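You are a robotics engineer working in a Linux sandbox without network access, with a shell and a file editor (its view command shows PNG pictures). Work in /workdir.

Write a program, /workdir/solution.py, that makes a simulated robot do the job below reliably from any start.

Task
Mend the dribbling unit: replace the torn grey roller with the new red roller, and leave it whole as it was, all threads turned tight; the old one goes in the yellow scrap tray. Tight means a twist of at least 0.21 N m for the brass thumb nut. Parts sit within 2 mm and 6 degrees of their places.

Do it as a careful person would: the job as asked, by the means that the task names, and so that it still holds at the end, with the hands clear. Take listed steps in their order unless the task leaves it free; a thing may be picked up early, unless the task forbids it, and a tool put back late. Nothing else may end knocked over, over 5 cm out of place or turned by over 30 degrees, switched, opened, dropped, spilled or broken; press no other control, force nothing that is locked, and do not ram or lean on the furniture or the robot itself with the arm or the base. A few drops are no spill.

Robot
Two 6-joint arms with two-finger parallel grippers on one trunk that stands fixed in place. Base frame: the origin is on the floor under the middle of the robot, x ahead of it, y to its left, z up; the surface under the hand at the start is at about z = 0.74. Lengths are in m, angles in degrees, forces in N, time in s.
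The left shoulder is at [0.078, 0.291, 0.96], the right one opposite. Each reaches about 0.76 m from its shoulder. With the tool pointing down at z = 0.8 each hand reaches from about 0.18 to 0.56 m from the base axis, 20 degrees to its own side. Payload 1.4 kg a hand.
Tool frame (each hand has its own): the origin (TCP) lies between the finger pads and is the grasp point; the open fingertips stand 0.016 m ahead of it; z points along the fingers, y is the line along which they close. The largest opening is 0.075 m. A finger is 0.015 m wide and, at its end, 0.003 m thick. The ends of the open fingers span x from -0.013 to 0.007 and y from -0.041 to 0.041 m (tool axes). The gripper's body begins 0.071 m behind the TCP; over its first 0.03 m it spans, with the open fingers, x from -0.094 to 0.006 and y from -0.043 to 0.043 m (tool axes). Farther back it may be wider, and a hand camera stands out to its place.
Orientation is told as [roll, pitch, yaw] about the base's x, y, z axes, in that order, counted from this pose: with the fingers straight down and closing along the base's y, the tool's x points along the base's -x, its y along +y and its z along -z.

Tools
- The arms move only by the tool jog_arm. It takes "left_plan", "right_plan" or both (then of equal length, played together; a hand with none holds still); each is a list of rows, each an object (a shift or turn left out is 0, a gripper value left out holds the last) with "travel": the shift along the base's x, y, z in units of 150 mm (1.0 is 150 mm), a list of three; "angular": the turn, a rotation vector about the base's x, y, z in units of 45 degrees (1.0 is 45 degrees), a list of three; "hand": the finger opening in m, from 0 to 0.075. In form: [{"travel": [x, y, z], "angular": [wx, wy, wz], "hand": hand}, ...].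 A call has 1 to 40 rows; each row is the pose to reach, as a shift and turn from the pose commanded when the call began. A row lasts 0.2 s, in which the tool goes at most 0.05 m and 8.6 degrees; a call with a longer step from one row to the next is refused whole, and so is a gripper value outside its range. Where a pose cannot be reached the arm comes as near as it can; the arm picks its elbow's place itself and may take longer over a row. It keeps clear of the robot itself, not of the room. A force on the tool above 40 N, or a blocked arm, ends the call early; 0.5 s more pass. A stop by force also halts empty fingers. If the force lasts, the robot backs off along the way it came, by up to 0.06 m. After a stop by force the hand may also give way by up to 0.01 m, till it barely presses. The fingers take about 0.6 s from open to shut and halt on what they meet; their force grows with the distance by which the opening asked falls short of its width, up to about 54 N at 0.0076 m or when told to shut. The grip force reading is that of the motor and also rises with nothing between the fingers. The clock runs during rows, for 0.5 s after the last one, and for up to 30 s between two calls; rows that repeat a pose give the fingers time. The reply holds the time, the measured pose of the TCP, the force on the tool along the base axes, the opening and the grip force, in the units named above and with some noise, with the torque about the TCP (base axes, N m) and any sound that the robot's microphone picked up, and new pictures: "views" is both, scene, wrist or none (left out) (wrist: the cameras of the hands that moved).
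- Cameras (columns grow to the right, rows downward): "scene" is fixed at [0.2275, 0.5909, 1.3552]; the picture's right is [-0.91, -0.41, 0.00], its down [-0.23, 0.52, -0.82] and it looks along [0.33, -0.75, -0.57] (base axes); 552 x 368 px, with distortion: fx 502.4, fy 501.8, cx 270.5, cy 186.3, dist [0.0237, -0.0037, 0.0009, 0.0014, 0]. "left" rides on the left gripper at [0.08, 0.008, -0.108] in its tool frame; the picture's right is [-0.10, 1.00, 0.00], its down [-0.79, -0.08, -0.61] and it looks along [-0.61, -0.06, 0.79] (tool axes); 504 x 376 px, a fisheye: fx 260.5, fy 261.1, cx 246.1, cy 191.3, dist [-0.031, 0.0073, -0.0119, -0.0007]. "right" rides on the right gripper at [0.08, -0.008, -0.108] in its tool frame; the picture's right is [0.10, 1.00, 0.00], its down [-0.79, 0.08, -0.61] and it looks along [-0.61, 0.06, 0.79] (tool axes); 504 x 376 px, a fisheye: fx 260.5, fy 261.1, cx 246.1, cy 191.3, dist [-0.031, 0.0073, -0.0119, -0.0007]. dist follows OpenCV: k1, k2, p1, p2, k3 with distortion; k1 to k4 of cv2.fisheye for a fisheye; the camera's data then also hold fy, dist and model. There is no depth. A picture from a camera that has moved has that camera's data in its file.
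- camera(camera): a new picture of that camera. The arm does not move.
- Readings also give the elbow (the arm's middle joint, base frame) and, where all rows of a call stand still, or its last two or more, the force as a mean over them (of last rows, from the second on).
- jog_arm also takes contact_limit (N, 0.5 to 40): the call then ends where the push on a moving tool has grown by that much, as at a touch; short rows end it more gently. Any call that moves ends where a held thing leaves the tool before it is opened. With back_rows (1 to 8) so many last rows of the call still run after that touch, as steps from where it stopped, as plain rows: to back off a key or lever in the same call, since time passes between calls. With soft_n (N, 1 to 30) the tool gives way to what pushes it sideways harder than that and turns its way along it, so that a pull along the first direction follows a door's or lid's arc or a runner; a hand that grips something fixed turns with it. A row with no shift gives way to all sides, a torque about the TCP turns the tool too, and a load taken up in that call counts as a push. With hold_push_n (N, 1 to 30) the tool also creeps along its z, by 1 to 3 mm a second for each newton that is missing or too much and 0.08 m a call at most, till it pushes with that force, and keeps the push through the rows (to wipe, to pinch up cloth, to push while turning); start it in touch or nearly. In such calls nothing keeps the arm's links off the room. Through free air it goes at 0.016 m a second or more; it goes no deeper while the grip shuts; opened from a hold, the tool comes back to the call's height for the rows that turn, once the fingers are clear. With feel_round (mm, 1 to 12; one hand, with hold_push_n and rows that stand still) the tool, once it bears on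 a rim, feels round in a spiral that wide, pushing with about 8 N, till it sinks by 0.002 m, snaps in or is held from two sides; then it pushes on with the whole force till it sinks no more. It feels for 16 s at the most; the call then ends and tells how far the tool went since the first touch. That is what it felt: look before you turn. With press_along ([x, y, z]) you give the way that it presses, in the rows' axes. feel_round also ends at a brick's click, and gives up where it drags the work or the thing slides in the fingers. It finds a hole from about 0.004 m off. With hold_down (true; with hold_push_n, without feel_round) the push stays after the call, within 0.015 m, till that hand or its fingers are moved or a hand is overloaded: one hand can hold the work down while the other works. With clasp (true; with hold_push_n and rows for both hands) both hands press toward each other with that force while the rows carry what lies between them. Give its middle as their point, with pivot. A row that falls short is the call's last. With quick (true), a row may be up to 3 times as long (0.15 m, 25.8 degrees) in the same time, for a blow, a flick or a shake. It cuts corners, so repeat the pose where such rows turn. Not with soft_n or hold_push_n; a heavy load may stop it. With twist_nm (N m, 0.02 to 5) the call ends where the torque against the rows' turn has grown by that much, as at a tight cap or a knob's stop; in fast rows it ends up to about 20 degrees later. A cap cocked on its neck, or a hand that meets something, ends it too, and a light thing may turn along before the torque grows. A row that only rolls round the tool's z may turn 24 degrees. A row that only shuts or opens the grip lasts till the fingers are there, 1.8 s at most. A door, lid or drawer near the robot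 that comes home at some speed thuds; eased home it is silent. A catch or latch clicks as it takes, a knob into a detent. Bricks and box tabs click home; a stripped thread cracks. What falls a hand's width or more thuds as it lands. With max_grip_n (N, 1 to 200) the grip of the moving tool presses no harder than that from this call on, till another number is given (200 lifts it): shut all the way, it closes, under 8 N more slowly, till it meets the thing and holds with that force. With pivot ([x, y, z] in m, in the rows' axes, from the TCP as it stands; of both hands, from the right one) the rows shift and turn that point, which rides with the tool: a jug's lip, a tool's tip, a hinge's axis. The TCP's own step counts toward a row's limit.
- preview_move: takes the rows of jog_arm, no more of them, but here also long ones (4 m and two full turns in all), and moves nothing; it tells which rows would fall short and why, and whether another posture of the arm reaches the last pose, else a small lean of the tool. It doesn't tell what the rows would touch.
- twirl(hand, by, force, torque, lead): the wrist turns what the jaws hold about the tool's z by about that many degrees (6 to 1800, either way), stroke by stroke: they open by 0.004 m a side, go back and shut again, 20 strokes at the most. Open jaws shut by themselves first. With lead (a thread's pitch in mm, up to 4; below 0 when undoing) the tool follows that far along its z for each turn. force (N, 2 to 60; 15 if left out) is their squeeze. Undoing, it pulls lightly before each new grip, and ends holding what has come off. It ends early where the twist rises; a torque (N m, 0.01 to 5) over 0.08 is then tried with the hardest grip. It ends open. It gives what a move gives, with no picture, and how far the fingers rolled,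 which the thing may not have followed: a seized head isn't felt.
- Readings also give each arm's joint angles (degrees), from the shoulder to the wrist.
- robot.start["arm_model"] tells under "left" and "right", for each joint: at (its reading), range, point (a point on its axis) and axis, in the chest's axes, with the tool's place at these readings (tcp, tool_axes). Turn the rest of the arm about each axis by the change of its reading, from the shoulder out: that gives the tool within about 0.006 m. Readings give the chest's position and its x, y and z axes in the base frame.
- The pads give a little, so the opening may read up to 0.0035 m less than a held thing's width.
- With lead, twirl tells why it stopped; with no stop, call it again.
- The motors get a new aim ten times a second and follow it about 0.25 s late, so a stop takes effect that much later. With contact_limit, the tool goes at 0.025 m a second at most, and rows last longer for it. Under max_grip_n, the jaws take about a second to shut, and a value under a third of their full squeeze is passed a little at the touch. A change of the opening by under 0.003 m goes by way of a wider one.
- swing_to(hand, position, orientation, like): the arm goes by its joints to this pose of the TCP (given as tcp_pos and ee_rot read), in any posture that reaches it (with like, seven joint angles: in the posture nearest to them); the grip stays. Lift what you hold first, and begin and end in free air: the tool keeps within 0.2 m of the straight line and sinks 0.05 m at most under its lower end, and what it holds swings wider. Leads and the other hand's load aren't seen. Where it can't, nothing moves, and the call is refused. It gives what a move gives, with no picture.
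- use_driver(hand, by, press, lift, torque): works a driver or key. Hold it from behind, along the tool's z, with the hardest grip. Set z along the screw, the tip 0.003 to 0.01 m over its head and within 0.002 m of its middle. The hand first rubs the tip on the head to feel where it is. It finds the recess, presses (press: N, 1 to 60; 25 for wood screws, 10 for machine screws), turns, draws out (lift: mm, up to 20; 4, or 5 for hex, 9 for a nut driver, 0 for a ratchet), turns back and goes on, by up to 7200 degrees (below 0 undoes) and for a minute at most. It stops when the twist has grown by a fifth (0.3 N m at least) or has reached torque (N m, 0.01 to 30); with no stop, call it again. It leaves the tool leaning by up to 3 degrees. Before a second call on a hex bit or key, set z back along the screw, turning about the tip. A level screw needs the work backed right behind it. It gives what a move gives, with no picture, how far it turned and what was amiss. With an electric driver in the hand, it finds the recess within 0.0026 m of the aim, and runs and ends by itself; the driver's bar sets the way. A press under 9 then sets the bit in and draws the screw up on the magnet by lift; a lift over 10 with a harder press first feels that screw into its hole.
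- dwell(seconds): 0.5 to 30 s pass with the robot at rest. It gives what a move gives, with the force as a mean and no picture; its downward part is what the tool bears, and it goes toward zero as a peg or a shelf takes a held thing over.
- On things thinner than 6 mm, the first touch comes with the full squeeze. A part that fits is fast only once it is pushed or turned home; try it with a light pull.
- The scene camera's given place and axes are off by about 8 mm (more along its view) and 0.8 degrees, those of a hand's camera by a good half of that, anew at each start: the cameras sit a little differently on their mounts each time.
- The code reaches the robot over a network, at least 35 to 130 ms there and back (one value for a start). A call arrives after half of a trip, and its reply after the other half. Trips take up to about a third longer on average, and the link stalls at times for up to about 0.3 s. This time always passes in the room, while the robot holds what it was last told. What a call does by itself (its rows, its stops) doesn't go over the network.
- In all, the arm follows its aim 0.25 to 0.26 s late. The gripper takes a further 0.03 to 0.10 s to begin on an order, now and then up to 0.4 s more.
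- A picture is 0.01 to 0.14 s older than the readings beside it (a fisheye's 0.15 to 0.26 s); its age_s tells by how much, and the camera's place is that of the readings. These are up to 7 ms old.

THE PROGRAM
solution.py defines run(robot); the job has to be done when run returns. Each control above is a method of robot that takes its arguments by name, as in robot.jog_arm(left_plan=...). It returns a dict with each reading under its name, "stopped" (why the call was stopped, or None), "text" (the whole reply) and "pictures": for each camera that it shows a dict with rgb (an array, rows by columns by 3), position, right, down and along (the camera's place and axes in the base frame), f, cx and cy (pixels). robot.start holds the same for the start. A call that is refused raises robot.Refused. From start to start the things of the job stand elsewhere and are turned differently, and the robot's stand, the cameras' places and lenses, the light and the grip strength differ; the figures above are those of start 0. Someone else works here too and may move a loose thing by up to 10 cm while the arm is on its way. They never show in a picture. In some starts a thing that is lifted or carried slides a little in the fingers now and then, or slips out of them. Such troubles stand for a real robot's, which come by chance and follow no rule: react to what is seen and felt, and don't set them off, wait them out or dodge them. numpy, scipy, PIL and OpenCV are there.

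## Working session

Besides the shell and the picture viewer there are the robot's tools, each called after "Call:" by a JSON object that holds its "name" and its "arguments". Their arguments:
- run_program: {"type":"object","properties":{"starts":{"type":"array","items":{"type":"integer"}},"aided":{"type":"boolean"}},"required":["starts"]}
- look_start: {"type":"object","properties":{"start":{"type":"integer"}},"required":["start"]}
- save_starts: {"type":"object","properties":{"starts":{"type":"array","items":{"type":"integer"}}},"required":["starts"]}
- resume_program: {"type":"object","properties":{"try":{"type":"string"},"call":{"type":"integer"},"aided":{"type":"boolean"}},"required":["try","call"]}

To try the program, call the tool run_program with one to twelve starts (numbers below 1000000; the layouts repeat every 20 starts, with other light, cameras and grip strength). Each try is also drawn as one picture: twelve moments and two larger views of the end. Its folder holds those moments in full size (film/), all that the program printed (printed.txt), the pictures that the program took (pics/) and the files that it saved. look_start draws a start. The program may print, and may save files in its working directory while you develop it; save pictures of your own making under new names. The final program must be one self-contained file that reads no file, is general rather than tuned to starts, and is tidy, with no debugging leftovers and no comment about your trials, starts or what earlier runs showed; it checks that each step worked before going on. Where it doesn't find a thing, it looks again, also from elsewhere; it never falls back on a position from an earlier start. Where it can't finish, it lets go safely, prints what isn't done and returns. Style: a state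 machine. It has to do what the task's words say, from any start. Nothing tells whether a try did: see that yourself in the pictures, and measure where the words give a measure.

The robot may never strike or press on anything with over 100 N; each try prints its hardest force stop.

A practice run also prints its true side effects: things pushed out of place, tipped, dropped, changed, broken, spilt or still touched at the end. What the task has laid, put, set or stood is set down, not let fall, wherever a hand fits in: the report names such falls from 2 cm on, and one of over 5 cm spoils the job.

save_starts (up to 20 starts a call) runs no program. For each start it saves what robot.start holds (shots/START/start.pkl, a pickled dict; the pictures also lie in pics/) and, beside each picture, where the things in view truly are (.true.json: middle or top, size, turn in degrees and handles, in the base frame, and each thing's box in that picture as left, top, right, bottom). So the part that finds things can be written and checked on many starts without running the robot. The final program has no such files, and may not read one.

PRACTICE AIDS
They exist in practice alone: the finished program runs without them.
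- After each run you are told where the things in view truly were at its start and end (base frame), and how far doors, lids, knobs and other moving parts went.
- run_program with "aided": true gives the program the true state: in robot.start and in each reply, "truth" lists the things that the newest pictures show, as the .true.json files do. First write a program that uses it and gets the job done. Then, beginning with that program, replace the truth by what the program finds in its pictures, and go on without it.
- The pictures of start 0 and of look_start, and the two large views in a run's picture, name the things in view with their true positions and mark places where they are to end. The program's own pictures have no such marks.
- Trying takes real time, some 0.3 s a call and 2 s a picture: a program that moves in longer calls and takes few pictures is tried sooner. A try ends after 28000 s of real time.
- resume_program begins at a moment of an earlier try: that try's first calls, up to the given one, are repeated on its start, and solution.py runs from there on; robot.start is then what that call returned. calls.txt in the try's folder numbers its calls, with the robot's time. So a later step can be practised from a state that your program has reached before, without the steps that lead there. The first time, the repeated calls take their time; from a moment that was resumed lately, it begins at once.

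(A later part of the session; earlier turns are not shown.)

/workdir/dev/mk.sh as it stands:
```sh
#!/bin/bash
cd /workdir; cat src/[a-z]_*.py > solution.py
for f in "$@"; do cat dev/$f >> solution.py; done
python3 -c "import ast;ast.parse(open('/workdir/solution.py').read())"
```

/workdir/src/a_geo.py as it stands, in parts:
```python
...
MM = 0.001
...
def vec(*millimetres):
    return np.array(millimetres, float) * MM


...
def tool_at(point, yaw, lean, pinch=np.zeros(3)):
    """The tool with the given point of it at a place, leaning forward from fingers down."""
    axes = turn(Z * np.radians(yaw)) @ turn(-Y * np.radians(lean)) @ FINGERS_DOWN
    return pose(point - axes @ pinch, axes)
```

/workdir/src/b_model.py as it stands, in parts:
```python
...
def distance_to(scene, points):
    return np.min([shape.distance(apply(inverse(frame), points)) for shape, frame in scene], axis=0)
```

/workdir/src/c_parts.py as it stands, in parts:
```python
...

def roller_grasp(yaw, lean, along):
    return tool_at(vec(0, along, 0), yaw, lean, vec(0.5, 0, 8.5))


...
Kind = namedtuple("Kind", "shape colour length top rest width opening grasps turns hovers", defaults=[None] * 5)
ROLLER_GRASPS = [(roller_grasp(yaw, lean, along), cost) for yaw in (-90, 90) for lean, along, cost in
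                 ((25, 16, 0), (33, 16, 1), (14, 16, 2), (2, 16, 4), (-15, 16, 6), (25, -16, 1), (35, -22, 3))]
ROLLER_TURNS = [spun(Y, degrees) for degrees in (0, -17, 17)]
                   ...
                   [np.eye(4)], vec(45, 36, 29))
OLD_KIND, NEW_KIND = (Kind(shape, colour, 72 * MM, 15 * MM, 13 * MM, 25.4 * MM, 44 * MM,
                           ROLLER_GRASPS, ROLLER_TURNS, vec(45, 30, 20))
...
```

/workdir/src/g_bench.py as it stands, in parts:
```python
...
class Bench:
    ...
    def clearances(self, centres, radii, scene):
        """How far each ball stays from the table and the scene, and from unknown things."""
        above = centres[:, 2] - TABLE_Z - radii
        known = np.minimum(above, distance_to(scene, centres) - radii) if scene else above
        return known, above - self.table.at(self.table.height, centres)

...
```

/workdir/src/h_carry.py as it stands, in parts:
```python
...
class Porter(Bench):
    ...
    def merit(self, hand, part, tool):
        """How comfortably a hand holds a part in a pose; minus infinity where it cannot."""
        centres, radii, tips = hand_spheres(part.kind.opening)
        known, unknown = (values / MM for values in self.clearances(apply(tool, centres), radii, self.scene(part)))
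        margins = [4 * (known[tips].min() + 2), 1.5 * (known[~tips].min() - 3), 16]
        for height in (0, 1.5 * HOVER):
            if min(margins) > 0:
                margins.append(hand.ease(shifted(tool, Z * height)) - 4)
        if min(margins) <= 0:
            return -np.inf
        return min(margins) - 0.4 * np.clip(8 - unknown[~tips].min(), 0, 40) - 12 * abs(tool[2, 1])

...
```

```bash
cd /workdir && cat dev/trace.py dev/dry.py dev/dbg.py dev/dbg2.py dev/lib.py dev/s1.py dev/s2.py; ls v runs ckpt
```

```text
import pickle,time,traceback
np.set_printoptions(precision=2,suppress=True,linewidth=200,formatter={'float':lambda x:'%.1f'%x})
LOG=[];DEV={'calls':0}
def fmt(tw): return np.r_[tw[:3]*1000,np.degrees(tw[3:])]
def pz(T): return 'None' if T is None else '(%.0f %.0f %.1f y%.0f t%.0f)'%(*(T[:3,3]*1000),yaw_of(T),np.degrees(np.arccos(min(abs(T[2,2]),1))))
def say(*a): print('%4d|'%DEV['calls'],*a,flush=True)
def truths(name):
    return ' '.join('%s y%.0f t%.0f'%(np.array(t['centre'])*1000,t['yaw'],t.get('tilt',-1)) for t in DEV.get('truth') or [] if t['name']==name and 'centre' in t)
class Spy:
    def __init__(s,r): s.r=r; s.start=r.start; s.Refused=r.Refused
    def __getattr__(s,k):
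        def f(**kw):
            DEV['calls']+=1; rep=getattr(s.r,k)(**kw)
            if rep.get('truth'): DEV['truth']=rep['truth']
            extra=[l for l in rep['text'].split('\n') if l.startswith(('stopped','left hand','right hand','sound','the mic','heard')) or 'sound' in l or 'microphone' in l]
            if extra: say('   !',k,extra)
            if k=='camera': DEV['pic']=rep['pictures'][kw['camera']]
            return rep
        return f
_look=Hand.look
def look(self):
    view=_look(self); b=DEV['job'].bench
    LOG.append(dict(hand=self.name,call=DEV['calls'],pic=DEV['pic'],read=self.read,angles=self.angles,opening=self.opening,mount=self.mount,truth=DEV.get('truth'),camera=view.camera,view=view,unit=b.unit,frames=[p.frame for p in b.parts],seated=[p.seated for p in b.parts],held=b.parts.index(b.held) if b.held else None,hold=b.hold))
    return view
Hand.look=look
_learn=Hand.learn
def learn(self,T):
    f=DEV.get('fit'); say('    learn',self.name,pz(T),'%.2f n%.0f'%(f.match,f.count),fmt(difference(T,self.pose))); _learn(self,T)
Hand.learn=learn
_Fit=Fit.__init__
def fit_init(self,*a,**k): _Fit(self,*a,**k); DEV['fit']=self
Fit.__init__=fit_init
_refit=refit
def refit(view,colour,pieces,frame,*a):
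    s,T=_refit(view,colour,pieces,frame,*a); say('    refit c%d %.2f m%.2f'%(colour,s,DEV['fit'].match),pz(T),fmt(difference(T,frame))); return s,T
def wrap_method(cls,name,after=None):
    old=getattr(cls,name)
    def f(self,*a,**k):
        t0=time.time()
        try: r=old(self,*a,**k)
        except Exception as e:
            if not isinstance(e,Trouble): say(traceback.format_exc())
            raise
        say(' ',name,after(self,r,*a) if after else '','%.0fs'%(time.time()-t0)); return r
    setattr(cls,name,f)
def hs(h): return '%s %s lag %s o%.1f F%s T%s'%(h.name[0],pz(h.pose),fmt(difference(h.pose,h.goal)),h.opening*1000,h.force,' '.join('%.2f'%x for x in h.torque))
wrap_method(Bench,'travel',lambda s,r,*a:hs(s.hand))
wrap_method(Hand,'creep',lambda s,r,*a:hs(s))
wrap_method(Hand,'press',lambda s,r,*a:hs(s))
wrap_method(Hand,'rise',lambda s,r,*a:hs(s))
wrap_method(Porter,'lift',lambda s,r,p:p.name+' '+truths(p.name))
wrap_method(Porter,'choose',lambda s,r,*a:pz(r))
wrap_method(Porter,'merits',lambda s,r,*a:str(r.max(axis=2,initial=-np.inf).round(0).tolist()))
wrap_method(Porter,'align',lambda s,r,p,h:str(np.array(s.miss(p))*1000)+truths(s.held.name))
wrap_method(Porter,'lower',lambda s,r,p,x:str(np.array(s.miss(p))*1000)+truths(s.held.name))
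wrap_method(Porter,'release',lambda s,r,*a:' | '.join(truths(p.name) for p in s.parts[1:5]))
wrap_method(Spanner,'__init__',lambda s,r,*a:'%s %d %d'%(s.hand.name,s.low,s.high))
wrap_method(Spanner,'stroke',lambda s,r,*a:'%.0f %s h%.1f %s %s'%(r[0]*360,r[1],s.height*1000,hs(s.hand),truths(s.nut.name)))
wrap_method(Spanner,'comes_off',lambda s,r,*a:str(r))
wrap_method(Spanner,'tighten',lambda s,r,*a:'%s %s %s'%(r,hs(s.hand),truths(s.nut.name)))
for _s in State:
    if _s is not State.DONE: wrap_method(Job,_s.name.lower(),lambda s,r:'=========> %s'%r.name)
def run(robot):
    job=DEV['job']=Job(Spy(robot))
    try: job.run()
    finally:
        for l in LOG: l['camera']=l.pop('view').camera
        pickle.dump(dict(log=LOG,table=(job.bench.table.room,job.bench.table.height),start={k:v for k,v in robot.start.items() if k!='pictures'}),open('log.pkl','wb'))
from s1 import *
cv2.setNumThreads(1)
def pz(T): return '(%.0f %.0f %.0f y%.0f l%.0f)'%(*(T[:3,3]*1000),yaw_of(T),np.degrees(np.arccos(min(abs(T[2,2]),1))))
class R:
    class Refused(Exception): pass
out=[]
def play(self,rows,opening=None,**o):
    self.target=self.angles=rows[-1]; self.rowsum=getattr(self,'rowsum',0)+len(rows)
    if opening is not None: self.opening=max(opening,B.held.kind.width-0.001) if B.held else opening
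Hand.play=play; Hand.rest=lambda s:None
Bench.look=lambda s,n=False:None; Bench.sight=lambda s,*a:True; Porter.see_hold=lambda s,v:None; Porter.feel_hold=lambda s:None
Porter.confirm=lambda s,v,p:p
def lower(s,place,seating):
    s.hand.move(place@inverse(s.hold)); out.append('>%s m%.0f'%(pz(s.hand.pose)+' t%.0f'%np.degrees(np.arcsin(s.hand.pose[2,1])),s.merit(s.hand,s.held,s.hand.pose)))
Porter.lower=lower
_lift=Porter.lift
def lift(s,part):
    out.append(('\n   ' if part.kind.rest else '')+'%s %s %s m%.0f'%(part.name[:9],s.hand.name[0],pz(s.hand.pose)+' t%.0f'%np.degrees(np.arcsin(s.hand.pose[2,1])),s.merit(s.hand,part,s.hand.pose))); _lift(s,part)
Porter.lift=lift
def unscrew(s):
    s.approach(s.low,s.high); s.hand.move(s.grasp((s.low+2*s.high)/3)); out.append('[%s %d %d]'%(s.hand.name[0],s.low,s.high)); s.bench.lift(s.nut)
Spanner.unscrew=unscrew
def screw_on(s): s.approach(s.high,s.low); s.hand.rise(0.02); out.append('[%s %d %d]'%(s.hand.name[0],s.low,s.high))
Spanner.screw_on=screw_on
maps=[]
for s in map(int,sys.argv[1:]):
    t0=time.time(); out.clear()
    r=R(); r.start=pickle.load(open(f'/workdir/shots/{s}/start.pkl','rb'))
    L=load(runs(s))['log']; Ut,Rt,Tt,cams=pickle.load(open(f'/workdir/v/cams{s}.pkl','rb'))
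    job=Job(r); B=job.bench; B.unit=Ut; B.new.frame=Rt; B.tray.frame=pose([*Tt['centre'][:2],0.74])
    for p in B.nuts+[B.bridge,B.old]: p.frame,p.seated=Ut@p.seat,True
    for k,l in enumerate(L):
        if k<2: continue
        v=l['view']; tool=l['tool']
        if k in cams: v.camera,tool=cams[k]
        B.table.add(v,B.scene()+[(fingers(0.075),tool)])
    for h in B.hands: h.move(station(h,*PARK))
    job.state=State.REMOVE_NUTS; Job.run.__globals__['TRIES']=1
    job.run()
    print(s,'%.0fs'%(time.time()-t0),' '.join(out),flush=True)
    im=np.dstack([np.clip(B.table.room*4000,0,255),np.clip(B.table.room*4000,0,255),np.clip(B.table.height*4000,0,255)]).astype(np.uint8)[::-1,::-1]
    cv2.imwrite(f'/workdir/v/map{s:02d}.png',im)
import sys
args=sys.argv[1:]; sys.argv=sys.argv[:1]
exec(open('dry.py').read())
def setup(s):
    global B
    r=R(); r.start=pickle.load(open(f'/workdir/shots/{s}/start.pkl','rb'))
    L=load(runs(s))['log']; Ut,Rt,Tt,cams=pickle.load(open(f'/workdir/v/cams{s}.pkl','rb'))
    job=Job(r); B=job.bench; B.unit=Ut; B.new.frame=Rt; B.tray.frame=pose([*Tt['centre'][:2],0.74])
    for p in B.nuts+[B.bridge,B.old]: p.frame,p.seated=Ut@p.seat,True
    for k,l in enumerate(L):
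        if k<2: continue
        v=l['view']; tool=l['tool']
        if k in cams: v.camera,tool=cams[k]
        B.table.add(v,B.scene()+[(fingers(0.075),tool)])
    for p in B.nuts+[B.bridge,B.old]: p.frame=None
    return B
def detail(B,part,tool):
    c,r,t=hand_spheres(part.kind.opening); k,u=B.clearances(apply(tool,c),r,B.scene(part))
    return pz(tool),'tips %.0f body %.0f unk %.0f'%(k[t].min()*1e3,k[~t].min()*1e3,u[~t].min()*1e3),' '.join('%s %.0f %.0f'%(h.name[0],h.ease(tool),h.ease(shifted(tool,Z*0.067))) for h in B.hands)
if __name__=='__main__':
  B=setup(0)
  for g,c in ROLLER_GRASPS+[(roller_grasp(90,40),0)]: print(*detail(B,B.new,B.new.frame@g))
  for s in (1,19,12):
    B=setup(s); print(s)
    for lean in (25,33,38):
      print(' seat',*detail(B,B.old,B.unit@ROLLER_SEAT@roller_grasp(-90,lean)))
      for yaw in (0,25,40): print('   ',*detail(B,B.old,B.tray.frame@upright(vec(0,12,17),yaw)@roller_grasp(-90,lean)))
exec(open('dbg.py').read().split("if __name__=='__main__':\n  B")[0])
for s in (5,18,11):
  B=setup(s); print(s); res=[]
  for yaw,lean,along,tilt,skew in itertools.product((-90,90),(14,25,35),(-20,20),(-30,-17,0,17,30),(-35,-20,0,20,35)):
    if tilt and skew and 0: continue
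    tool=B.new.frame@spun(Y,tilt)@roller_grasp(yaw+skew,lean,along)
    if max(h.ease(tool) for h in B.hands)>4: res.append((abs(skew),abs(tilt),(yaw,lean,along,tilt,skew),detail(B,B.new,tool)))
  seen={}
  for r in sorted(res):
    seen[r[:2]]=seen.get(r[:2],0)+1
    if seen[r[:2]]<=3: print(r[2],*r[3])
import glob,pickle,sys
for _f in sorted(glob.glob('/workdir/src/[a-y]_*.py')): exec(compile(open(_f).read(),_f,'exec'))
from mont import mont
np.set_printoptions(precision=2,suppress=True,linewidth=200)
def draw(view,moving,others=(),s=3,box=None,gamma=0.6,pad=12,col=None):
    im=(255*np.clip(view.rgb[:,:,::-1]/255.,0,1)**gamma).astype(np.uint8)
    e=Edges(view,list(moving),list(others),3)
    if box is None:
        if len(e.pixels)==0: box=(0,0,504,376)
        else:
            lo=np.maximum(e.pixels.min(0)-pad,0).astype(int);hi=(e.pixels.max(0)+pad).astype(int); box=(*lo,*hi)
    x0,y0,x1,y1=box
    c=cv2.resize(im[y0:y1,x0:x1],None,fx=s,fy=s,interpolation=cv2.INTER_CUBIC)
    if len(e.pixels):
      pl,w=e.nearest(np.zeros(len(e.pixels)),0.8)
      for p,ww in zip(e.pixels,w):
        q=((p-[x0,y0]+.5)*s-.5)*16
        cv2.circle(c,(int(q[0]),int(q[1])),14,col or ((0,255,0) if ww>0.3 else (0,0,255)),-1,cv2.LINE_AA,4)
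    return c
def load(run):
    D=pickle.load(open(f'/workdir/runs/{run}/log.pkl','rb'))
    for l in D['log']:
        v=View(l['pic']); v.camera=l['camera']; l['view']=v; l['tool']=l['camera']@inverse(l['mount'])
    return D
def ortho(view,origin,u,v,ur,vr,s=8,gamma=0.7,step=5):
    us=np.arange(ur[0],ur[1],1/s); vs=np.arange(vr[0],vr[1],1/s)
    P=origin+us[None,:,None]*u*MM+vs[:,None,None]*v*MM
    px=view.project(P).astype(np.float32)
    im=cv2.remap((255*np.clip(view.rgb[:,:,::-1]/255.,0,1)**gamma).astype(np.uint8),px[...,0],px[...,1],cv2.INTER_CUBIC)
    for a in range(int(np.ceil(ur[0]/step))*step,int(ur[1]),step):
        x=int((a-ur[0])*s); cv2.line(im,(x,im.shape[0]-8),(x,im.shape[0]),(0,255,255),1)
        if a%(2*step)==0: cv2.putText(im,str(a),(x-10,im.shape[0]-10),0,0.4,(0,255,255),1)
        for b in range(int(np.ceil(vr[0]/step))*step,int(vr[1]),step): cv2.circle(im,(x,int((b-vr[0])*s)),1,(0,0,255),-1)
    for b in range(int(np.ceil(vr[0]/step))*step,int(vr[1]),step):
        if b%(2*step)==0: cv2.putText(im,str(b),(2,int((b-vr[0])*s)+4),0,0.4,(0,255,255),1)
    return im
from lib import *
import time
def runs(s): return glob.glob(f'/workdir/runs/02[01]_start{s}')[0].split('/')[-1]
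WHOLE=[(RIG,np.eye(4)),(BRIDGE,BRIDGE_SEAT),(OLD_ROLLER,ROLLER_SEAT)]+[(NUT,NUT_SEATS[s]) for s in SIDES]
def tr(l,name):
    t=[t for t in l['truth'] if t['name']==name and 'centre' in t]
    return t[0] if t else None
if __name__=='__main__':
  for s in map(int,sys.argv[1:]):
    D=load(runs(s))
    Ut=[np.array(tr(l,'blue clamp bridge')['centre'])-[.001,0,.057] for l in D['log'] if tr(l,'blue clamp bridge')][0]
    for k,l in enumerate(D['log']):
        v=l['view']; own=[(fingers(l['opening']),l['tool'])]; t0=time.time()
        for blob,mid,yaw in blobs(v,BLUE,TABLE_Z+0.056,(80,190)):
            out=[]
            for y in (yaw,yaw+180):
                U=upright(mid+Z*TABLE_Z,y)@pose(vec(-1,0,0))
                sc=[(a,U@b) for a,b in WHOLE]
                o0=overlap(v,blob,BLUE,sc,own)
                f=Fit(v,sc,own,freedom((8,8,8),(2,2,6)),U[:3,3]+Z*0.04,(24,12,6,3,3))
                U2=f.motion@U
                o=overlap(v,blob,BLUE,[(a,U2@b) for a,b in WHOLE],own)
                out.append('o0 %.2f m %.2f n %3.0f o %.2f %s'%(o0,f.match,f.count,o,np.r_[(U2[:3,3]-Ut)*1000,np.degrees(rotvec_of(U2[:3,:3]))].round(0)))
            print(s,k,blob.sum(),' | '.join(out))
from s1 import *
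import os
cv2.setNumThreads(1)
for s in map(int,sys.argv[1:]):
    D=load(runs(s)); L=D['log']
    Ut=pose([np.array(tr(l,'blue clamp bridge')['centre'])-[.001,0,.057] for l in L if tr(l,'blue clamp bridge')][0])
    R=[tr(l,'new red roller') for l in L if tr(l,'new red roller')][0]; Rt=upright(R['centre'],R['yaw']+90)
    Tt=[tr(l,'yellow scrap tray') for l in L if tr(l,'yellow scrap tray')][0]
    cams={}
    for k,l in enumerate(L):
        if k<2: continue
        v=l['view']; own=[(fingers(l['opening']),l['tool'])]; t0=time.time()
        w,U=recognise(v,WHOLE,BLUE,0.056,120,own,offset=0.001)[0]
        line='%2d %d unit %.2f %.1fs'%(s,k,w,time.time()-t0)
        if w>0.3:
            M=Ut@inverse(U); v.camera=M@v.camera; own=[(own[0][0],M@own[0][1])]; cams[k]=(v.camera,own[0][1])
            sc=own+placed(WHOLE,Ut)
            F=recognise(v,[(NEW_ROLLER,np.eye(4))],RED,0.015,72,sc,rest=0.013)
            if F[0][0]>0: line+='  roller %.2f (%.2f) %s'%(F[0][0],F[1][0],np.r_[(F[0][1]-Rt)[:3,3]*1000,wrap(yaw_of(F[0][1])-yaw_of(Rt))].round(0))
            F=recognise(v,[(TRAY,np.eye(4))],YELLOW,0.02,180,sc)
            if F[0][0]>0: line+='  tray %.2f %s'%(F[0][0],np.r_[(F[0][1][:3,3]-[*Tt['centre'][:2],0.74])*1000,yaw_of(F[0][1])].round(0))
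        print(line,flush=True)
    pickle.dump((Ut,Rt,Tt,cams),open(f'/workdir/v/cams{s}.pkl','wb'))
ckpt:
bare54.pkl
bridged54.pkl
bridgeover54.pkl
nearly54.pkl
nutover54.pkl
nutsoff.pkl
nutsoff54.pkl
off1.pkl
off2.pkl

runs:
002_start19
003_start2
004_start2
004_start7
005_start2
006_start2
006_start6
006_start7
007_start2
008_start2
009_start2
010_start2
011_start2
012_start2
012_start7
013_start2
013_start9
014_start2
014_start7
015_start7
016_start7
017_start7
018_start7
019_start7
020_start0
020_start1
020_start2
020_start3
020_start4
020_start5
020_start6
020_start7
020_start8
020_start9
021_start10
021_start11
021_start12
021_start13
021_start14
021_start15
021_start16
021_start17
021_start18
021_start19

v:
a.png
b.png
bridge.png
cams0.pkl
cams1.pkl
cams10.pkl
cams11.pkl
cams12.pkl
cams13.pkl
cams14.pkl
cams15.pkl
cams16.pkl
cams17.pkl
cams18.pkl
cams19.pkl
cams2.pkl
cams3.pkl
cams4.pkl
cams5.pkl
cams6.pkl
cams7.pkl
cams8.pkl
cams9.pkl
map00.png
map01.png
map02.png
map03.png
map04.png
map05.png
map06.png
map07.png
map08.png
map09.png
map10.png
map11.png
map12.png
map13.png
map14.png
map15.png
map16.png
map17.png
map18.png
map19.png
nut.png
roller.png
scenes0.png
scenes18.png
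scenes9.png
```

View /workdir/start0/pics/000_scene.png

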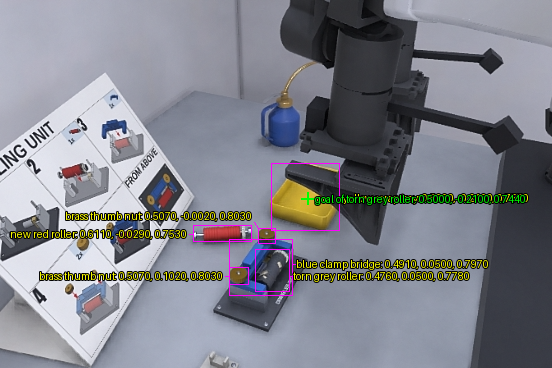

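```bash
cd /workdir && python3 - <<'E'
import re
p='src/c_parts.py'; s=open(p).read()
s=s.replace('''def roller_grasp(yaw, lean, along):
    return tool_at(vec(0, along, 0), yaw, lean, vec(0.5, 0, 8.5))''','''def roller_grasp(yaw, lean, along, shallow=0):
    return tool_at(vec(0, along, 0), yaw, lean, vec(0.5, 0, 8.5 + shallow))''')
s=s.replace('''ROLLER_GRASPS = [(roller_grasp(yaw, lean, along), cost) for yaw in (-90, 90) for lean, along, cost in
                 ((25, 16, 0), (33, 16, 1), (14, 16, 2), (2, 16, 4), (-15, 16, 6), (25, -16, 1), (35, -22, 3))]''',
'''ROLLER_GRASPS = [(roller_grasp(yaw, *style), cost) for yaw in (-90, 90) for cost, *style in
                 ((0, 25, 16), (1, 33, 16), (2, 14, 16), (4, 2, 16), (6, -15, 16), (3, 25, -16), (5, 35, -22),
                  (5, 20, 18, 3), (6, 20, -18, 3))]''')
s=s.replace("25.4 * MM, 44 * MM,","25.4 * MM, 42 * MM,")
open(p,'w').write(s)
p='src/g_bench.py'; s=open(p).read()
s=s.replace("known = np.minimum(above, distance_to(scene, centres) - radii) if scene else above","known = np.minimum(above + 2 * MM, distance_to(scene, centres) - radii) if scene else above")
open(p,'w').write(s)
p='src/h_carry.py'; s=open(p).read()
s=s.replace("margins = [4 * (known[tips].min() + 2), 1.5","margins = [5 * known[tips].min(), 1.5")
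open(p,'w').write(s)
E
cd dev; export OMP_NUM_THREADS=1 OPENBLAS_NUM_THREADS=1; (python3 dry.py 5 11 0 1 2 3 4 6 > /tmp/d1.txt 2>&1 &) ; python3 dry.py 18 13 7 8 9 10 12 14 > /tmp/d2.txt 2>&1; sleep 20; cat /tmp/d1.txt /tmp/d2.txt
```

```text
The new roller is in, both thumb nuts are tight and the torn roller lies in the tray.
5 52s [l -90 30] brass thu l (502 49 815 y-10 l30) t-0 m-inf >(385 41 759 y-10 l30) t-0 m16 [l -80 40] brass thu l (502 152 815 y-0 l30) t-0 m-inf >(385 160 759 y-0 l30) t-0 m16 blue clam l (502 100 814 y-0 l30) t-0 m16 >(325 100 768 y-0 l30) t-0 m16 
   torn grey r (474 113 786 y90 l30) t-17 m12 >(500 -130 765 y90 l25) t-0 m16 
   new red r l (579 52 763 y-87 l26) t17 m7 >(476 121 789 y-90 l20) t0 m14 blue clam l (325 100 768 y-0 l30) t-0 m16 >(502 100 814 y-0 l30) t-0 m16 brass thu l (385 40 759 y-0 l30) t-0 m16 >(504 52 821 y-60 l30) t0 m16 [l -90 30] brass thu l (385 160 759 y-0 l30) t-0 m16 >(504 156 821 y-60 l30) t0 m16 [l -80 40]
The new roller is in, both thumb nuts are tight and the torn roller lies in the tray.
11 49s [l -90 30] brass thu l (502 49 815 y-10 l30) t-0 m-inf >(385 41 759 y-10 l30) t-0 m16 [l -80 40] brass thu l (502 152 815 y-0 l30) t-0 m-inf >(385 160 759 y-0 l30) t-0 m16 blue clam l (502 100 814 y-0 l30) t-0 m16 >(325 100 768 y-0 l30) t-0 m16 
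   torn grey r (474 113 786 y90 l30) t-17 m12 >(500 -130 765 y90 l25) t-0 m16 
   new red r l (580 157 763 y-86 l26) t17 m7 >(476 121 789 y-90 l20) t0 m14 blue clam l (325 100 768 y-0 l30) t-0 m16 >(502 100 814 y-0 l30) t-0 m16 brass thu l (385 40 759 y-0 l30) t-0 m16 >(504 52 821 y-60 l30) t0 m16 [l -90 30] brass thu l (385 160 759 y-0 l30) t-0 m16 >(504 156 821 y-60 l30) t0 m16 [l -80 40]
The new roller is in, both thumb nuts are tight and the torn roller lies in the tray.
0 44s [l -95 25] brass thu l (502 -1 815 y-15 l30) t-0 m-inf >(385 -9 759 y-15 l30) t-0 m16 [l -85 35] brass thu l (502 102 815 y-5 l30) t-0 m2 >(385 110 759 y-5 l30) t-0 m16 blue clam l (502 50 814 y-0 l30) t-0 m16 >(325 50 768 y-0 l30) t-0 m16 
   torn grey r (476 62 785 y90 l33) t-0 m16 >(500 -181 764 y90 l33) t-0 m16 
   new red r r (588 -42 760 y30 l35) t-0 m8 >(390 -141 760 y90 l35) t-0 m16 
   new red r r (390 -103 760 y90 l33) t-0 m16 >(476 62 785 y90 l33) t-0 m16 blue clam l (325 50 768 y-0 l30) t-0 m16 >(502 50 814 y-0 l30) t-0 m16 brass thu l (385 -10 759 y-0 l30) t-0 m16 >(504 2 821 y-60 l30) t0 m16 [l -95 25] brass thu l (385 110 759 y-0 l30) t-0 m16 >(504 106 821 y-60 l30) t-0 m16 [l -85 35]
The new roller is in, both thumb nuts are tight and the torn roller lies in the tray.
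1 47s [l -80 25] brass thu l (552 49 815 y-10 l30) t-0 m-inf >(435 -19 759 y-10 l30) t-0 m16 [l -75 45] brass thu l (552 152 815 y5 l30) t-0 m-inf >(435 190 759 y5 l30) t-0 m16 blue clam l (552 100 814 y-0 l30) t-0 m16 >(361 67 768 y30 l30) t-0 m16 
   torn grey r (524 112 785 y90 l37) t-17 m5 >(550 -131 764 y90 l33) t-0 m16 
   new red r l (433 86 761 y-55 l25) t0 m16 >(395 267 761 y-90 l25) t0 m16 
   new red r l (395 261 761 y90 l25) t-0 m11 >(524 119 786 y-90 l30) t17 m12 blue clam l (361 67 768 y30 l30) t-0 m16 >(552 100 814 y-0 l30) t-0 m16 brass thu l (435 -20 759 y-0 l30) t-0 m16 >(554 52 821 y-60 l30) t0 m15 [l -75 25] brass thu l (435 190 759 y0 l30) t-0 m16 >(554 156 821 y-60 l30) t-0 m16 [l -75 45]
The new roller is in, both thumb nuts are tight and the torn roller lies in the tray.
2 31s [l -95 25] brass thu l (502 -1 815 y-15 l30) t-0 m-inf >(385 -9 759 y-15 l30) t-0 m16 [l -85 35] brass thu l (502 102 815 y-5 l30) t-0 m2 >(385 110 759 y-5 l30) t-0 m16 blue clam l (502 50 814 y-0 l30) t-0 m16 >(325 50 768 y-0 l30) t-0 m16 
   torn grey r (476 62 785 y90 l33) t-0 m16 >(500 -181 764 y90 l33) t-0 m16 
   new red r l (495 174 761 y9 l14) t-0 m16 >(476 68 786 y-90 l14) t0 m16 blue clam l (325 50 768 y-0 l30) t-0 m16 >(502 50 814 y-0 l30) t-0 m16 brass thu l (385 -10 759 y-0 l30) t-0 m16 >(504 2 821 y-60 l30) t0 m16 [l -95 25] brass thu l (385 110 759 y-0 l30) t-0 m16 >(504 106 821 y-60 l30) t-0 m16 [l -85 35]
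The new roller is in, both thumb nuts are tight and the torn roller lies in the tray.
3 69s [l -95 25] brass thu l (502 -1 815 y-15 l30) t-0 m-inf >(385 -9 759 y-15 l30) t-0 m16 [l -85 35] brass thu l (502 102 815 y-5 l30) t-0 m2 >(385 110 759 y-5 l30) t-0 m16 blue clam l (502 50 814 y-0 l30) t-0 m16 >(325 50 768 y-0 l30) t-0 m16 
   torn grey r (476 62 785 y90 l33) t-0 m16 >(500 -181 764 y90 l33) t-0 m16 
   new red r l (580 212 761 y-39 l25) t0 m16 >(328 170 761 y0 l25) t0 m16 
   new red r r (327 170 760 y0 l33) t0 m16 >(476 62 785 y90 l33) t0 m16 blue clam l (325 50 768 y-0 l30) t-0 m16 >(502 50 814 y-0 l30) t-0 m16 brass thu l (385 -10 759 y-0 l30) t-0 m16 >(504 2 821 y-60 l30) t0 m16 [l -95 25] brass thu l (385 110 759 y-0 l30) t-0 m16 >(504 106 821 y-60 l30) t-0 m16 [l -85 35]
The new roller is in, both thumb nuts are tight and the torn roller lies in the tray.
4 48s [l -95 25] brass thu l (502 -1 815 y-15 l30) t-0 m-inf >(385 21 759 y-15 l30) t-0 m16 [l -85 35] brass thu l (502 102 815 y-5 l30) t-0 m2 >(385 155 759 y-5 l30) t-0 m16 blue clam l (502 50 814 y-0 l30) t-0 m16 >(325 -10 768 y-0 l30) t-0 m16 
   torn grey r (476 62 785 y90 l33) t-0 m16 >(500 -181 764 y90 l33) t-0 m16 
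   new red r l (342 100 761 y-17 l14) t-0 m16 >(476 68 786 y-90 l14) t0 m16 blue clam l (325 -10 768 y-0 l30) t-0 m16 >(502 50 814 y-0 l30) t-0 m16 brass thu l (385 20 759 y-0 l30) t-0 m16 >(504 2 821 y-60 l30) t0 m16 [l -95 25] brass thu l (385 155 759 y-0 l30) t-0 m16 >(504 106 821 y-60 l30) t0 m16 [l -85 35]
The new roller is in, both thumb nuts are tight and the torn roller lies in the tray.
18 53s [l -95 25] brass thu l (502 -1 815 y-15 l30) t-0 m-inf >(385 -9 759 y-15 l30) t-0 m16 [l -85 35] brass thu l (502 102 815 y-5 l30) t-0 m2 >(385 110 759 y-5 l30) t-0 m16 blue clam l (502 50 814 y-0 l30) t-0 m16 >(325 50 768 y-0 l30) t-0 m16 
   torn grey r (476 62 785 y90 l33) t-0 m16 >(500 -181 764 y90 l33) t-0 m16 
   new red r l (598 127 763 y-78 l26) t17 m7 >(476 71 789 y-90 l20) t0 m14 blue clam l (325 50 768 y-0 l30) t-0 m16 >(502 50 814 y-0 l30) t-0 m16 brass thu l (385 -10 759 y-0 l30) t-0 m16 >(504 2 821 y-60 l30) t0 m16 [l -95 25] brass thu l (385 110 759 y-0 l30) t-0 m16 >(504 106 821 y-60 l30) t-0 m16 [l -85 35]
The new roller is in, both thumb nuts are tight and the torn roller lies in the tray.
13 31s [l -95 25] brass thu l (502 -1 815 y-15 l30) t-0 m-inf >(385 -9 759 y-15 l30) t-0 m16 [l -85 35] brass thu l (502 102 815 y-5 l30) t-0 m2 >(385 110 759 y-5 l30) t-0 m16 blue clam l (502 50 814 y-0 l30) t-0 m16 >(325 50 768 y-0 l30) t-0 m16 
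   torn grey r (476 62 785 y90 l33) t-0 m16 >(500 -181 764 y90 l33) t-0 m16 
   new red r l (581 150 760 y-82 l33) t0 m10 >(474 70 785 y-90 l37) t17 m7 blue clam l (325 50 768 y-0 l30) t-0 m16 >(502 50 814 y-0 l30) t-0 m16 brass thu l (385 -10 759 y-0 l30) t-0 m16 >(504 2 821 y-60 l30) t0 m16 [l -95 25] brass thu l (385 110 759 y-0 l30) t-0 m16 >(504 106 821 y-60 l30) t-0 m16 [l -85 35]
The new roller is in, both thumb nuts are tight and the torn roller lies in the tray.
7 33s [l -80 25] brass thu l (552 49 815 y-10 l30) t-0 m-inf >(435 41 759 y-10 l30) t-0 m16 [l -75 45] brass thu l (552 152 815 y5 l30) t-0 m-inf >(435 100 759 y5 l30) t-0 m16 blue clam l (552 100 814 y-0 l30) t-0 m16 >(375 70 768 y-0 l30) t-0 m16 
   torn grey r (524 112 785 y90 l37) t-17 m5 >(550 -131 764 y90 l33) t-0 m16 
   new red r l (399 253 761 y-74 l25) t-0 m16 >(524 119 786 y-90 l30) t17 m12 blue clam l (375 70 768 y-0 l30) t-0 m16 >(552 100 814 y-0 l30) t-0 m16 brass thu l (435 40 759 y-0 l30) t-0 m16 >(554 52 821 y-60 l30) t-0 m15 [l -75 25] brass thu l (435 100 759 y-0 l30) t-0 m16 >(554 156 821 y-60 l30) t-0 m16 [l -75 45]
The new roller is in, both thumb nuts are tight and the torn roller lies in the tray.
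8 48s [l -80 25] brass thu l (552 49 815 y-10 l30) t-0 m-inf >(435 71 759 y-10 l30) t-0 m16 [l -75 45] brass thu l (552 152 815 y5 l30) t-0 m-inf >(435 205 759 y5 l30) t-0 m16 blue clam l (552 100 814 y-0 l30) t-0 m16 >(375 40 768 y-0 l30) t-0 m16 
   torn grey r (524 112 785 y90 l37) t-17 m5 >(550 -131 764 y90 l33) t-0 m16 
   new red r l (401 152 761 y-22 l25) t-0 m16 >(380 252 761 y-90 l25) t-0 m16 
   new red r l (380 247 761 y90 l14) t-0 m15 >(526 118 786 y-90 l14) t-0 m13 blue clam l (375 40 768 y-0 l30) t-0 m16 >(552 100 814 y-0 l30) t-0 m16 brass thu l (435 70 759 y-0 l30) t-0 m16 >(554 52 821 y-60 l30) t-0 m15 [l -75 25] brass thu l (435 205 759 y0 l30) t-0 m16 >(554 156 821 y-60 l30) t-0 m16 [l -75 45]
The new roller is in, both thumb nuts are tight and the torn roller lies in the tray.
9 37s [l -80 25] brass thu l (552 49 815 y-10 l30) t-0 m-inf >(435 41 759 y-10 l30) t-0 m16 [l -75 45] brass thu l (552 152 815 y5 l30) t-0 m-inf >(435 100 759 y5 l30) t-0 m16 blue clam l (552 100 814 y-0 l30) t-0 m16 >(375 70 768 y-0 l30) t-0 m16 
   torn grey r (524 112 785 y90 l37) t-17 m5 >(550 -131 764 y90 l33) t-0 m16 
   new red r l (413 199 761 y23 l25) t-0 m16 >(524 119 786 y-90 l30) t17 m12 blue clam l (375 70 768 y-0 l30) t-0 m16 >(552 100 814 y-0 l30) t-0 m16 brass thu l (435 40 759 y-0 l30) t-0 m16 >(554 52 821 y-60 l30) t-0 m15 [l -75 25] brass thu l (435 100 759 y-0 l30) t-0 m16 >(554 156 821 y-60 l30) t-0 m16 [l -75 45]
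The new roller is in, both thumb nuts are tight and the torn roller lies in the tray.
10 54s [r -35 85] brass thu r (503 -106 815 y45 l30) t-0 m16 >(386 -114 759 y45 l30) t-0 m16 [r -25 95] brass thu r (504 -2 815 y55 l30) t-0 m14 >(387 6 759 y55 l30) t-0 m16 blue clam r (502 -50 814 y0 l30) t0 m16 >(325 -50 768 y0 l30) t0 m16 
   torn grey r (476 -37 786 y90 l25) t-0 m16 >(500 -280 765 y90 l25) t-0 m16 
   new red r l (421 119 761 y-86 l25) t0 m16 >(343 70 761 y-0 l25) t0 m16 
   new red r r (343 70 761 y0 l25) t0 m16 >(476 -37 786 y90 l25) t-0 m16 blue clam r (325 -50 768 y0 l30) t0 m16 >(502 -50 814 y0 l30) t0 m16 brass thu r (385 -110 759 y0 l30) t0 m16 >(504 -106 821 y60 l30) t0 m16 [r -35 85] brass thu r (385 10 759 y0 l30) t0 m16 >(504 -2 821 y60 l30) t-0 m16 [r -25 95]
The new roller is in, both thumb nuts are tight and the torn roller lies in the tray.
12 48s [l -85 35] brass thu l (502 98 815 y-5 l30) t-0 m-inf >(385 225 759 y-5 l30) t-0 m16 [l -70 50] brass thu l (502 201 815 y10 l30) t-0 m-inf >(415 284 759 y10 l30) t-0 m16 blue clam l (502 150 814 y-0 l30) t-0 m16 >(326 87 768 y30 l30) t-0 m16 
   torn grey l (474 170 785 y-90 l37) t17 m7 >(488 -76 764 y-55 l33) t0 m9 
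   new red r l (376 134 761 y-59 l14) t0 m16 >(476 168 786 y-90 l14) t0 m16 blue clam l (326 87 768 y30 l30) t-0 m16 >(502 150 814 y-0 l30) t-0 m16 brass thu l (385 225 759 y0 l30) t-0 m16 >(504 102 821 y-60 l30) t0 m16 [l -85 35] brass thu l (415 285 759 y-0 l30) t-0 m16 >(504 206 821 y-60 l30) t-0 m16 [l -70 50]
The new roller is in, both thumb nuts are tight and the torn roller lies in the tray.
14 77s [l -95 25] brass thu l (502 -1 815 y-15 l30) t-0 m-inf >(385 -9 759 y-15 l30) t-0 m16 [l -85 35] brass thu l (502 102 815 y-5 l30) t-0 m2 >(385 110 759 y-5 l30) t-0 m16 blue clam l (502 50 814 y-0 l30) t-0 m16 >(325 50 768 y-0 l30) t-0 m16 
   torn grey r (476 62 785 y90 l33) t-0 m16 >(500 -181 764 y90 l33) t-0 m16 
   new red r l (575 238 761 y48 l25) t-0 m16 >(326 206 761 y30 l25) t-0 m16 
   new red r r (325 206 760 y30 l33) t0 m16 >(476 62 785 y90 l33) t0 m16 blue clam l (325 50 768 y-0 l30) t-0 m16 >(502 50 814 y-0 l30) t-0 m16 brass thu l (385 -10 759 y-0 l30) t-0 m16 >(504 2 821 y-60 l30) t0 m16 [l -95 25] brass thu l (385 110 759 y-0 l30) t-0 m16 >(504 106 821 y-60 l30) t-0 m16 [l -85 35]
```

```bash
cd /workdir && tail -5 /tmp/d1.txt | cut -c1-200; pgrep -f dry.py; dev/mk.sh trace.py
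```

```text
The new roller is in, both thumb nuts are tight and the torn roller lies in the tray.
6 70s [r -35 85] brass thu r (503 -106 815 y45 l30) t-0 m16 >(386 -114 759 y45 l30) t-0 m16 [r -25 95] brass thu r (504 -2 815 y55 l30) t-0 m14 >(387 6 759 y55 l30) t-0 m16 blue clam r (502 -50 814 y0
   torn grey r (476 -37 786 y90 l25) t-0 m16 >(500 -280 765 y90 l25) t-0 m16 
   new red r l (414 139 761 y-85 l25) t0 m16 >(358 70 761 y-0 l25) t0 m16 
   new red r r (358 70 761 y0 l25) t0 m16 >(476 -37 786 y90 l25) t-0 m16 blue clam r (325 -50 768 y0 l30) t0 m16 >(502 -50 814 y0 l30) t0 m16 brass thu r (385 -110 759 y0 l30) t0 m16 >(504 -106 821 y6
```

Call:
{"name": "run_program", "arguments": {"starts": [2,7], "aided": true}}

```text
start 2: the program ran to its end; ended at 726 s after 311 calls; force stops 0; side effects: drib worn is still touched; picture: runs/022_start2/film.png
truly, at the start (base frame, m): new red roller middle [0.512, 0.177, 0.753], turned 9.0 degrees; blue clamp bridge middle [0.491, 0.05, 0.797], turned -90.0 degrees; brass thumb nut middle [0.507, 0.102, 0.803], turned -90.0 degrees; brass thumb nut middle [0.507, -0.002, 0.803], turned -90.0 degrees; torn grey roller middle [0.476, 0.05, 0.778], turned -90.0 degrees; yellow scrap tray top [0.5, -0.21, 0.744], turned -90.0 degrees; sponge middle [0.24, 0.27, 0.756]; yellow scrap tray middle [0.5, -0.21, 0.757], turned -90.0 degrees; orange ball middle [0.49, 0.4, 0.765], turned -90.0 degrees
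truly, at the end (base frame, m): new red roller middle [0.512, 0.177, 0.753], turned 9.0 degrees; blue clamp bridge middle [0.34, 0.21, 0.751], turned -88.0 degrees; brass thumb nut middle [0.389, 0.106, 0.747], turned 121.0 degrees; brass thumb nut middle [0.38, -0.06, 0.747], turned 119.0 degrees; torn grey roller middle [0.472, 0.049, 0.843], turned -90.0 degrees; yellow scrap tray top [0.5, -0.21, 0.744], turned -90.0 degrees; sponge middle [0.24, 0.27, 0.756]; leaflet middle [0.755, -0.008, 0.873], turned -95.0 degrees; yellow scrap tray middle [0.5, -0.21, 0.757], turned -90.0 degrees; orange ball middle [0.49, 0.4, 0.765], turned -90.0 degrees
tween the fingers
 297|   rise r (467 58 849.0 y87 t33) lag [-1.7 -0.4 -1.1 -0.1 0.4 0.2] o24.5 F[3.0 1.7 -2.2] T0.03 0.00 0.00 2s
 299|     learn right (467 58 849.4 y87 t33) 0.69 n213 [-0.0 0.2 0.4 -0.1 -0.1 -0.0]
 299|     refit c3 0.18 m0.57 (466 46 842.7 y-2 t1) [-0.2 -0.8 -0.8 -1.2 0.1 -0.0]
 299|     refit c3 0.18 m0.57 (466 46 842.7 y-2 t2) [-0.2 -0.8 -0.8 -1.2 0.1 -0.0]
Trying to put the torn roller in the tray: the torn grey roller does not show between the fingers
 300|   rise r (467 58 849.7 y87 t33) lag [-1.7 -0.3 -0.8 -0.1 0.4 0.2] o24.5 F[2.4 1.6 -1.0] T0.02 -0.04 0.02 2s
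 302|     learn right (467 58 849.9 y87 t33) 0.69 n211 [-0.0 -0.1 0.1 0.1 0.0 0.1]
 302|     refit c3 0.17 m0.56 (466 46 843.2 y-2 t1) [-0.2 -0.7 -0.8 -1.1 0.1 -0.1]
 302|     refit c3 0.17 m0.56 (466 46 843.2 y-2 t1) [-0.2 -0.7 -0.8 -1.1 0.1 -0.1]
Trying to put the torn roller in the tray: the torn grey roller does not show between the fingers
 303|   rise r (467 58 850.3 y87 t33) lag [-1.8 -0.5 -0.3 -0.1 0.4 0.1] o24.5 F[2.4 1.7 -1.4] T-0.01 -0.01 0.01 3s
 305|     learn right (467 59 850.3 y87 t33) 0.68 n208 [0.0 0.4 -0.1 -0.0 -0.0 -0.0]
 305|     refit c3 0.18 m0.57 (466 46 843.6 y-2 t1) [-0.2 -0.8 -0.8 -1.2 0.1 -0.1]
 305|     refit c3 0.18 m0.57 (466 46 843.6 y-2 t1) [-0.2 -0.8 -0.8 -1.2 0.1 -0.1]
Trying to put the torn roller in the tray: the torn grey roller does not show between the fingers
 306|   rise r (467 59 850.5 y87 t33) lag [-1.7 -0.3 -0.0 -0.1 0.4 0.2] o24.5 F[1.2 1.5 -0.9] T-0.02 -0.06 -0.01 2s
 308|     learn right (467 59 850.6 y87 t33) 0.68 n207 [-0.0 -0.1 0.1 0.1 -0.0 -0.1]
 308|     refit c3 0.18 m0.57 (466 46 843.9 y-2 t1) [-0.2 -0.7 -0.8 -1.2 0.1 -0.1]
 308|     refit c3 0.18 m0.57 (466 46 843.9 y-2 t1) [-0.2 -0.7 -0.8 -1.2 0.1 -0.1]
Trying to put the torn roller in the tray: the torn grey roller does not show between the fingers
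 309|   rise r (467 59 850.8 y87 t33) lag [-1.7 -0.3 0.2 -0.0 0.4 0.2] o24.5 F[0.7 1.1 -0.9] T0.02 -0.01 0.01 2s
 311|     learn right (467 59 850.9 y87 t33) 0.67 n204 [-0.0 0.1 0.1 -0.2 -0.0 0.0]
 311|     refit c3 0.17 m0.55 (466 46 844.1 y-2 t1) [-0.2 -0.7 -0.8 -1.2 0.1 -0.1]
 311|     refit c3 0.17 m0.55 (466 46 844.1 y-2 t1) [-0.2 -0.7 -0.8 -1.2 0.1 -0.1]
Trying to put the torn roller in the tray: the torn grey roller does not show between the fingers
Not done: put the torn roller in the tray; fit the new roller; put the bridge back; screw the thumb nuts on tight; look the unit over
 311|   give_up =========> DONE 0s

start 7: the program ran to its end; ended at 911 s after 440 calls; force stops 0; side effects: none; picture: runs/022_start7/film.png
truly, at the start (base frame, m): new red roller middle [0.404, 0.235, 0.753], turned -74.0 degrees; blue clamp bridge middle [0.541, 0.1, 0.797], turned -90.0 degrees; brass thumb nut middle [0.557, 0.152, 0.803], turned -90.0 degrees; brass thumb nut middle [0.557, 0.048, 0.803], turned -90.0 degrees; torn grey roller middle [0.526, 0.1, 0.778], turned -90.0 degrees; yellow scrap tray top [0.55, -0.16, 0.744], turned -90.0 degrees; sponge middle [0.29, 0.32, 0.756]; yellow scrap tray middle [0.55, -0.16, 0.757], turned -90.0 degrees; orange ball middle [0.54, 0.45, 0.765], turned -90.0 degrees
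truly, at the end (base frame, m): new red roller middle [0.404, 0.235, 0.753], turned -74.0 degrees; blue clamp bridge middle [0.541, 0.1, 0.797], turned -90.0 degrees; brass thumb nut middle [0.557, 0.152, 0.803], turned -90.0 degrees; brass thumb nut middle [0.538, 0.076, 0.8], turned -90.0 degrees; torn grey roller middle [0.526, 0.1, 0.778], turned -90.0 degrees; yellow scrap tray top [0.55, -0.16, 0.744], turned -90.0 degrees; sponge middle [0.29, 0.32, 0.756]; yellow scrap tray middle [0.55, -0.16, 0.757], turned -90.0 degrees; orange ball middle [0.54, 0.45, 0.765], turned -90.0 degrees
-0.04 0.04 2s
 409|     learn left (359 60 970.3 y-15 t8) 0.53 n228 [-0.2 -0.5 -0.4 0.0 -0.1 -0.0]
 410|   travel l (401 381 949.9 y15 t20) lag [0.5 1.2 -0.1 0.0 -0.2 -0.1] o75.1 F[-2.7 -0.9 -0.1] T0.01 0.02 0.02 3s
 412|     learn left (400 382 949.9 y15 t20) 0.57 n226 [-0.3 0.4 0.1 -0.0 0.0 -0.0]
 413|   travel l (502 169 930.2 y0 t30) lag [2.3 -0.9 0.2 -0.0 -0.4 0.2] o75.1 F[-4.0 1.6 -0.5] T-0.04 0.02 -0.03 2s
 415|     learn left (502 168 930.1 y-0 t30) 0.58 n381 [-0.5 -1.1 -0.2 -0.0 -0.0 -0.2]
 416|   travel l (278 80 930.6 y-20 t1) lag [-1.5 -0.3 0.6 0.2 0.6 0.0] o75.1 F[-3.4 2.5 -1.9] T0.00 -0.01 -0.06 2s
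 418|     learn left (279 79 930.3 y-20 t1) 0.54 n93 [0.4 -0.4 -0.3 -0.1 -0.0 -0.0]
 419|   travel l (239 361 970.3 y-0 t5) lag [-0.8 1.0 0.3 -0.1 0.5 -0.3] o75.1 F[-2.4 -0.7 -1.9] T0.04 -0.02 0.01 2s
 420|   travel r (442 -251 970.8 y-0 t25) lag [1.7 -0.5 0.8 0.1 -0.1 -0.1] o75.0 F[0.8 0.1 0.8] T0.04 0.06 0.04 2s
 422|     learn right (442 -252 970.6 y-0 t25) 0.60 n203 [0.2 -1.1 -0.1 0.0 -0.0 -0.1]
 423|   travel r (440 -49 970.4 y15 t25) lag [0.4 0.9 0.4 -0.2 0.2 0.1] o75.0 F[-3.9 -3.5 -2.1] T0.03 -0.01 0.06 2s
 425|     learn right (440 -49 970.4 y15 t25) 0.60 n280 [-0.1 0.1 -0.1 0.1 -0.0 0.1]
 425|     refit c5 0.20 m0.29 (309 280 739.0 y0 t1) [2.7 1.6 -1.0 -0.7 0.0 0.0]
 425|     refit c5 0.19 m0.29 (309 280 739.0 y-180 t1) [2.7 1.6 -1.0 -0.7 0.0 0.0]
 426|   travel r (337 -170 960.6 y-0 t7) lag [-2.6 0.0 0.6 -0.0 0.8 -0.0] o75.0 F[2.9 1.7 0.2] T-0.03 -0.05 0.04 2s
 428|     learn right (338 -170 960.9 y-0 t7) 0.54 n162 [0.4 0.5 0.3 -0.1 0.0 -0.1]
 429|   travel r (359 -59 971.2 y15 t8) lag [-1.1 1.2 1.2 0.2 0.4 -0.1] o75.0 F[-4.0 -2.9 -2.1] T0.03 -0.04 -0.01 2s
 431|     learn right (359 -59 971.6 y15 t8) 0.57 n161 [0.4 -0.2 0.3 0.0 0.0 0.0]
 432|   travel r (401 -380 950.3 y-15 t20) lag [1.3 -0.4 0.3 0.1 -0.0 0.1] o75.0 F[-4.2 1.3 -1.6] T-0.01 0.05 -0.05 2s
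 435|   travel r (503 -170 931.5 y-0 t30) lag [2.8 0.4 1.5 0.0 -0.4 -0.1] o75.0 F[-3.7 -2.4 0.2] T0.01 -0.01 0.05 2s
 437|     learn right (504 -169 932.2 y-0 t30) 0.63 n275 [0.0 0.2 0.2 0.0 0.1 0.1]
 438|   travel r (278 -82 930.3 y20 t1) lag [-1.8 -1.6 0.3 -0.3 0.8 -0.0] o75.0 F[-2.5 -2.6 -0.8] T0.03 -0.02 0.01 2s
Trying to take the thumb nuts off: not found: brass thumb nut
Not done: take the thumb nuts off; take the bridge off; put the torn roller in the tray; fit the new roller; put the bridge back; screw the thumb nuts on tight; look the unit over
 440|   give_up =========> DONE 0s
```

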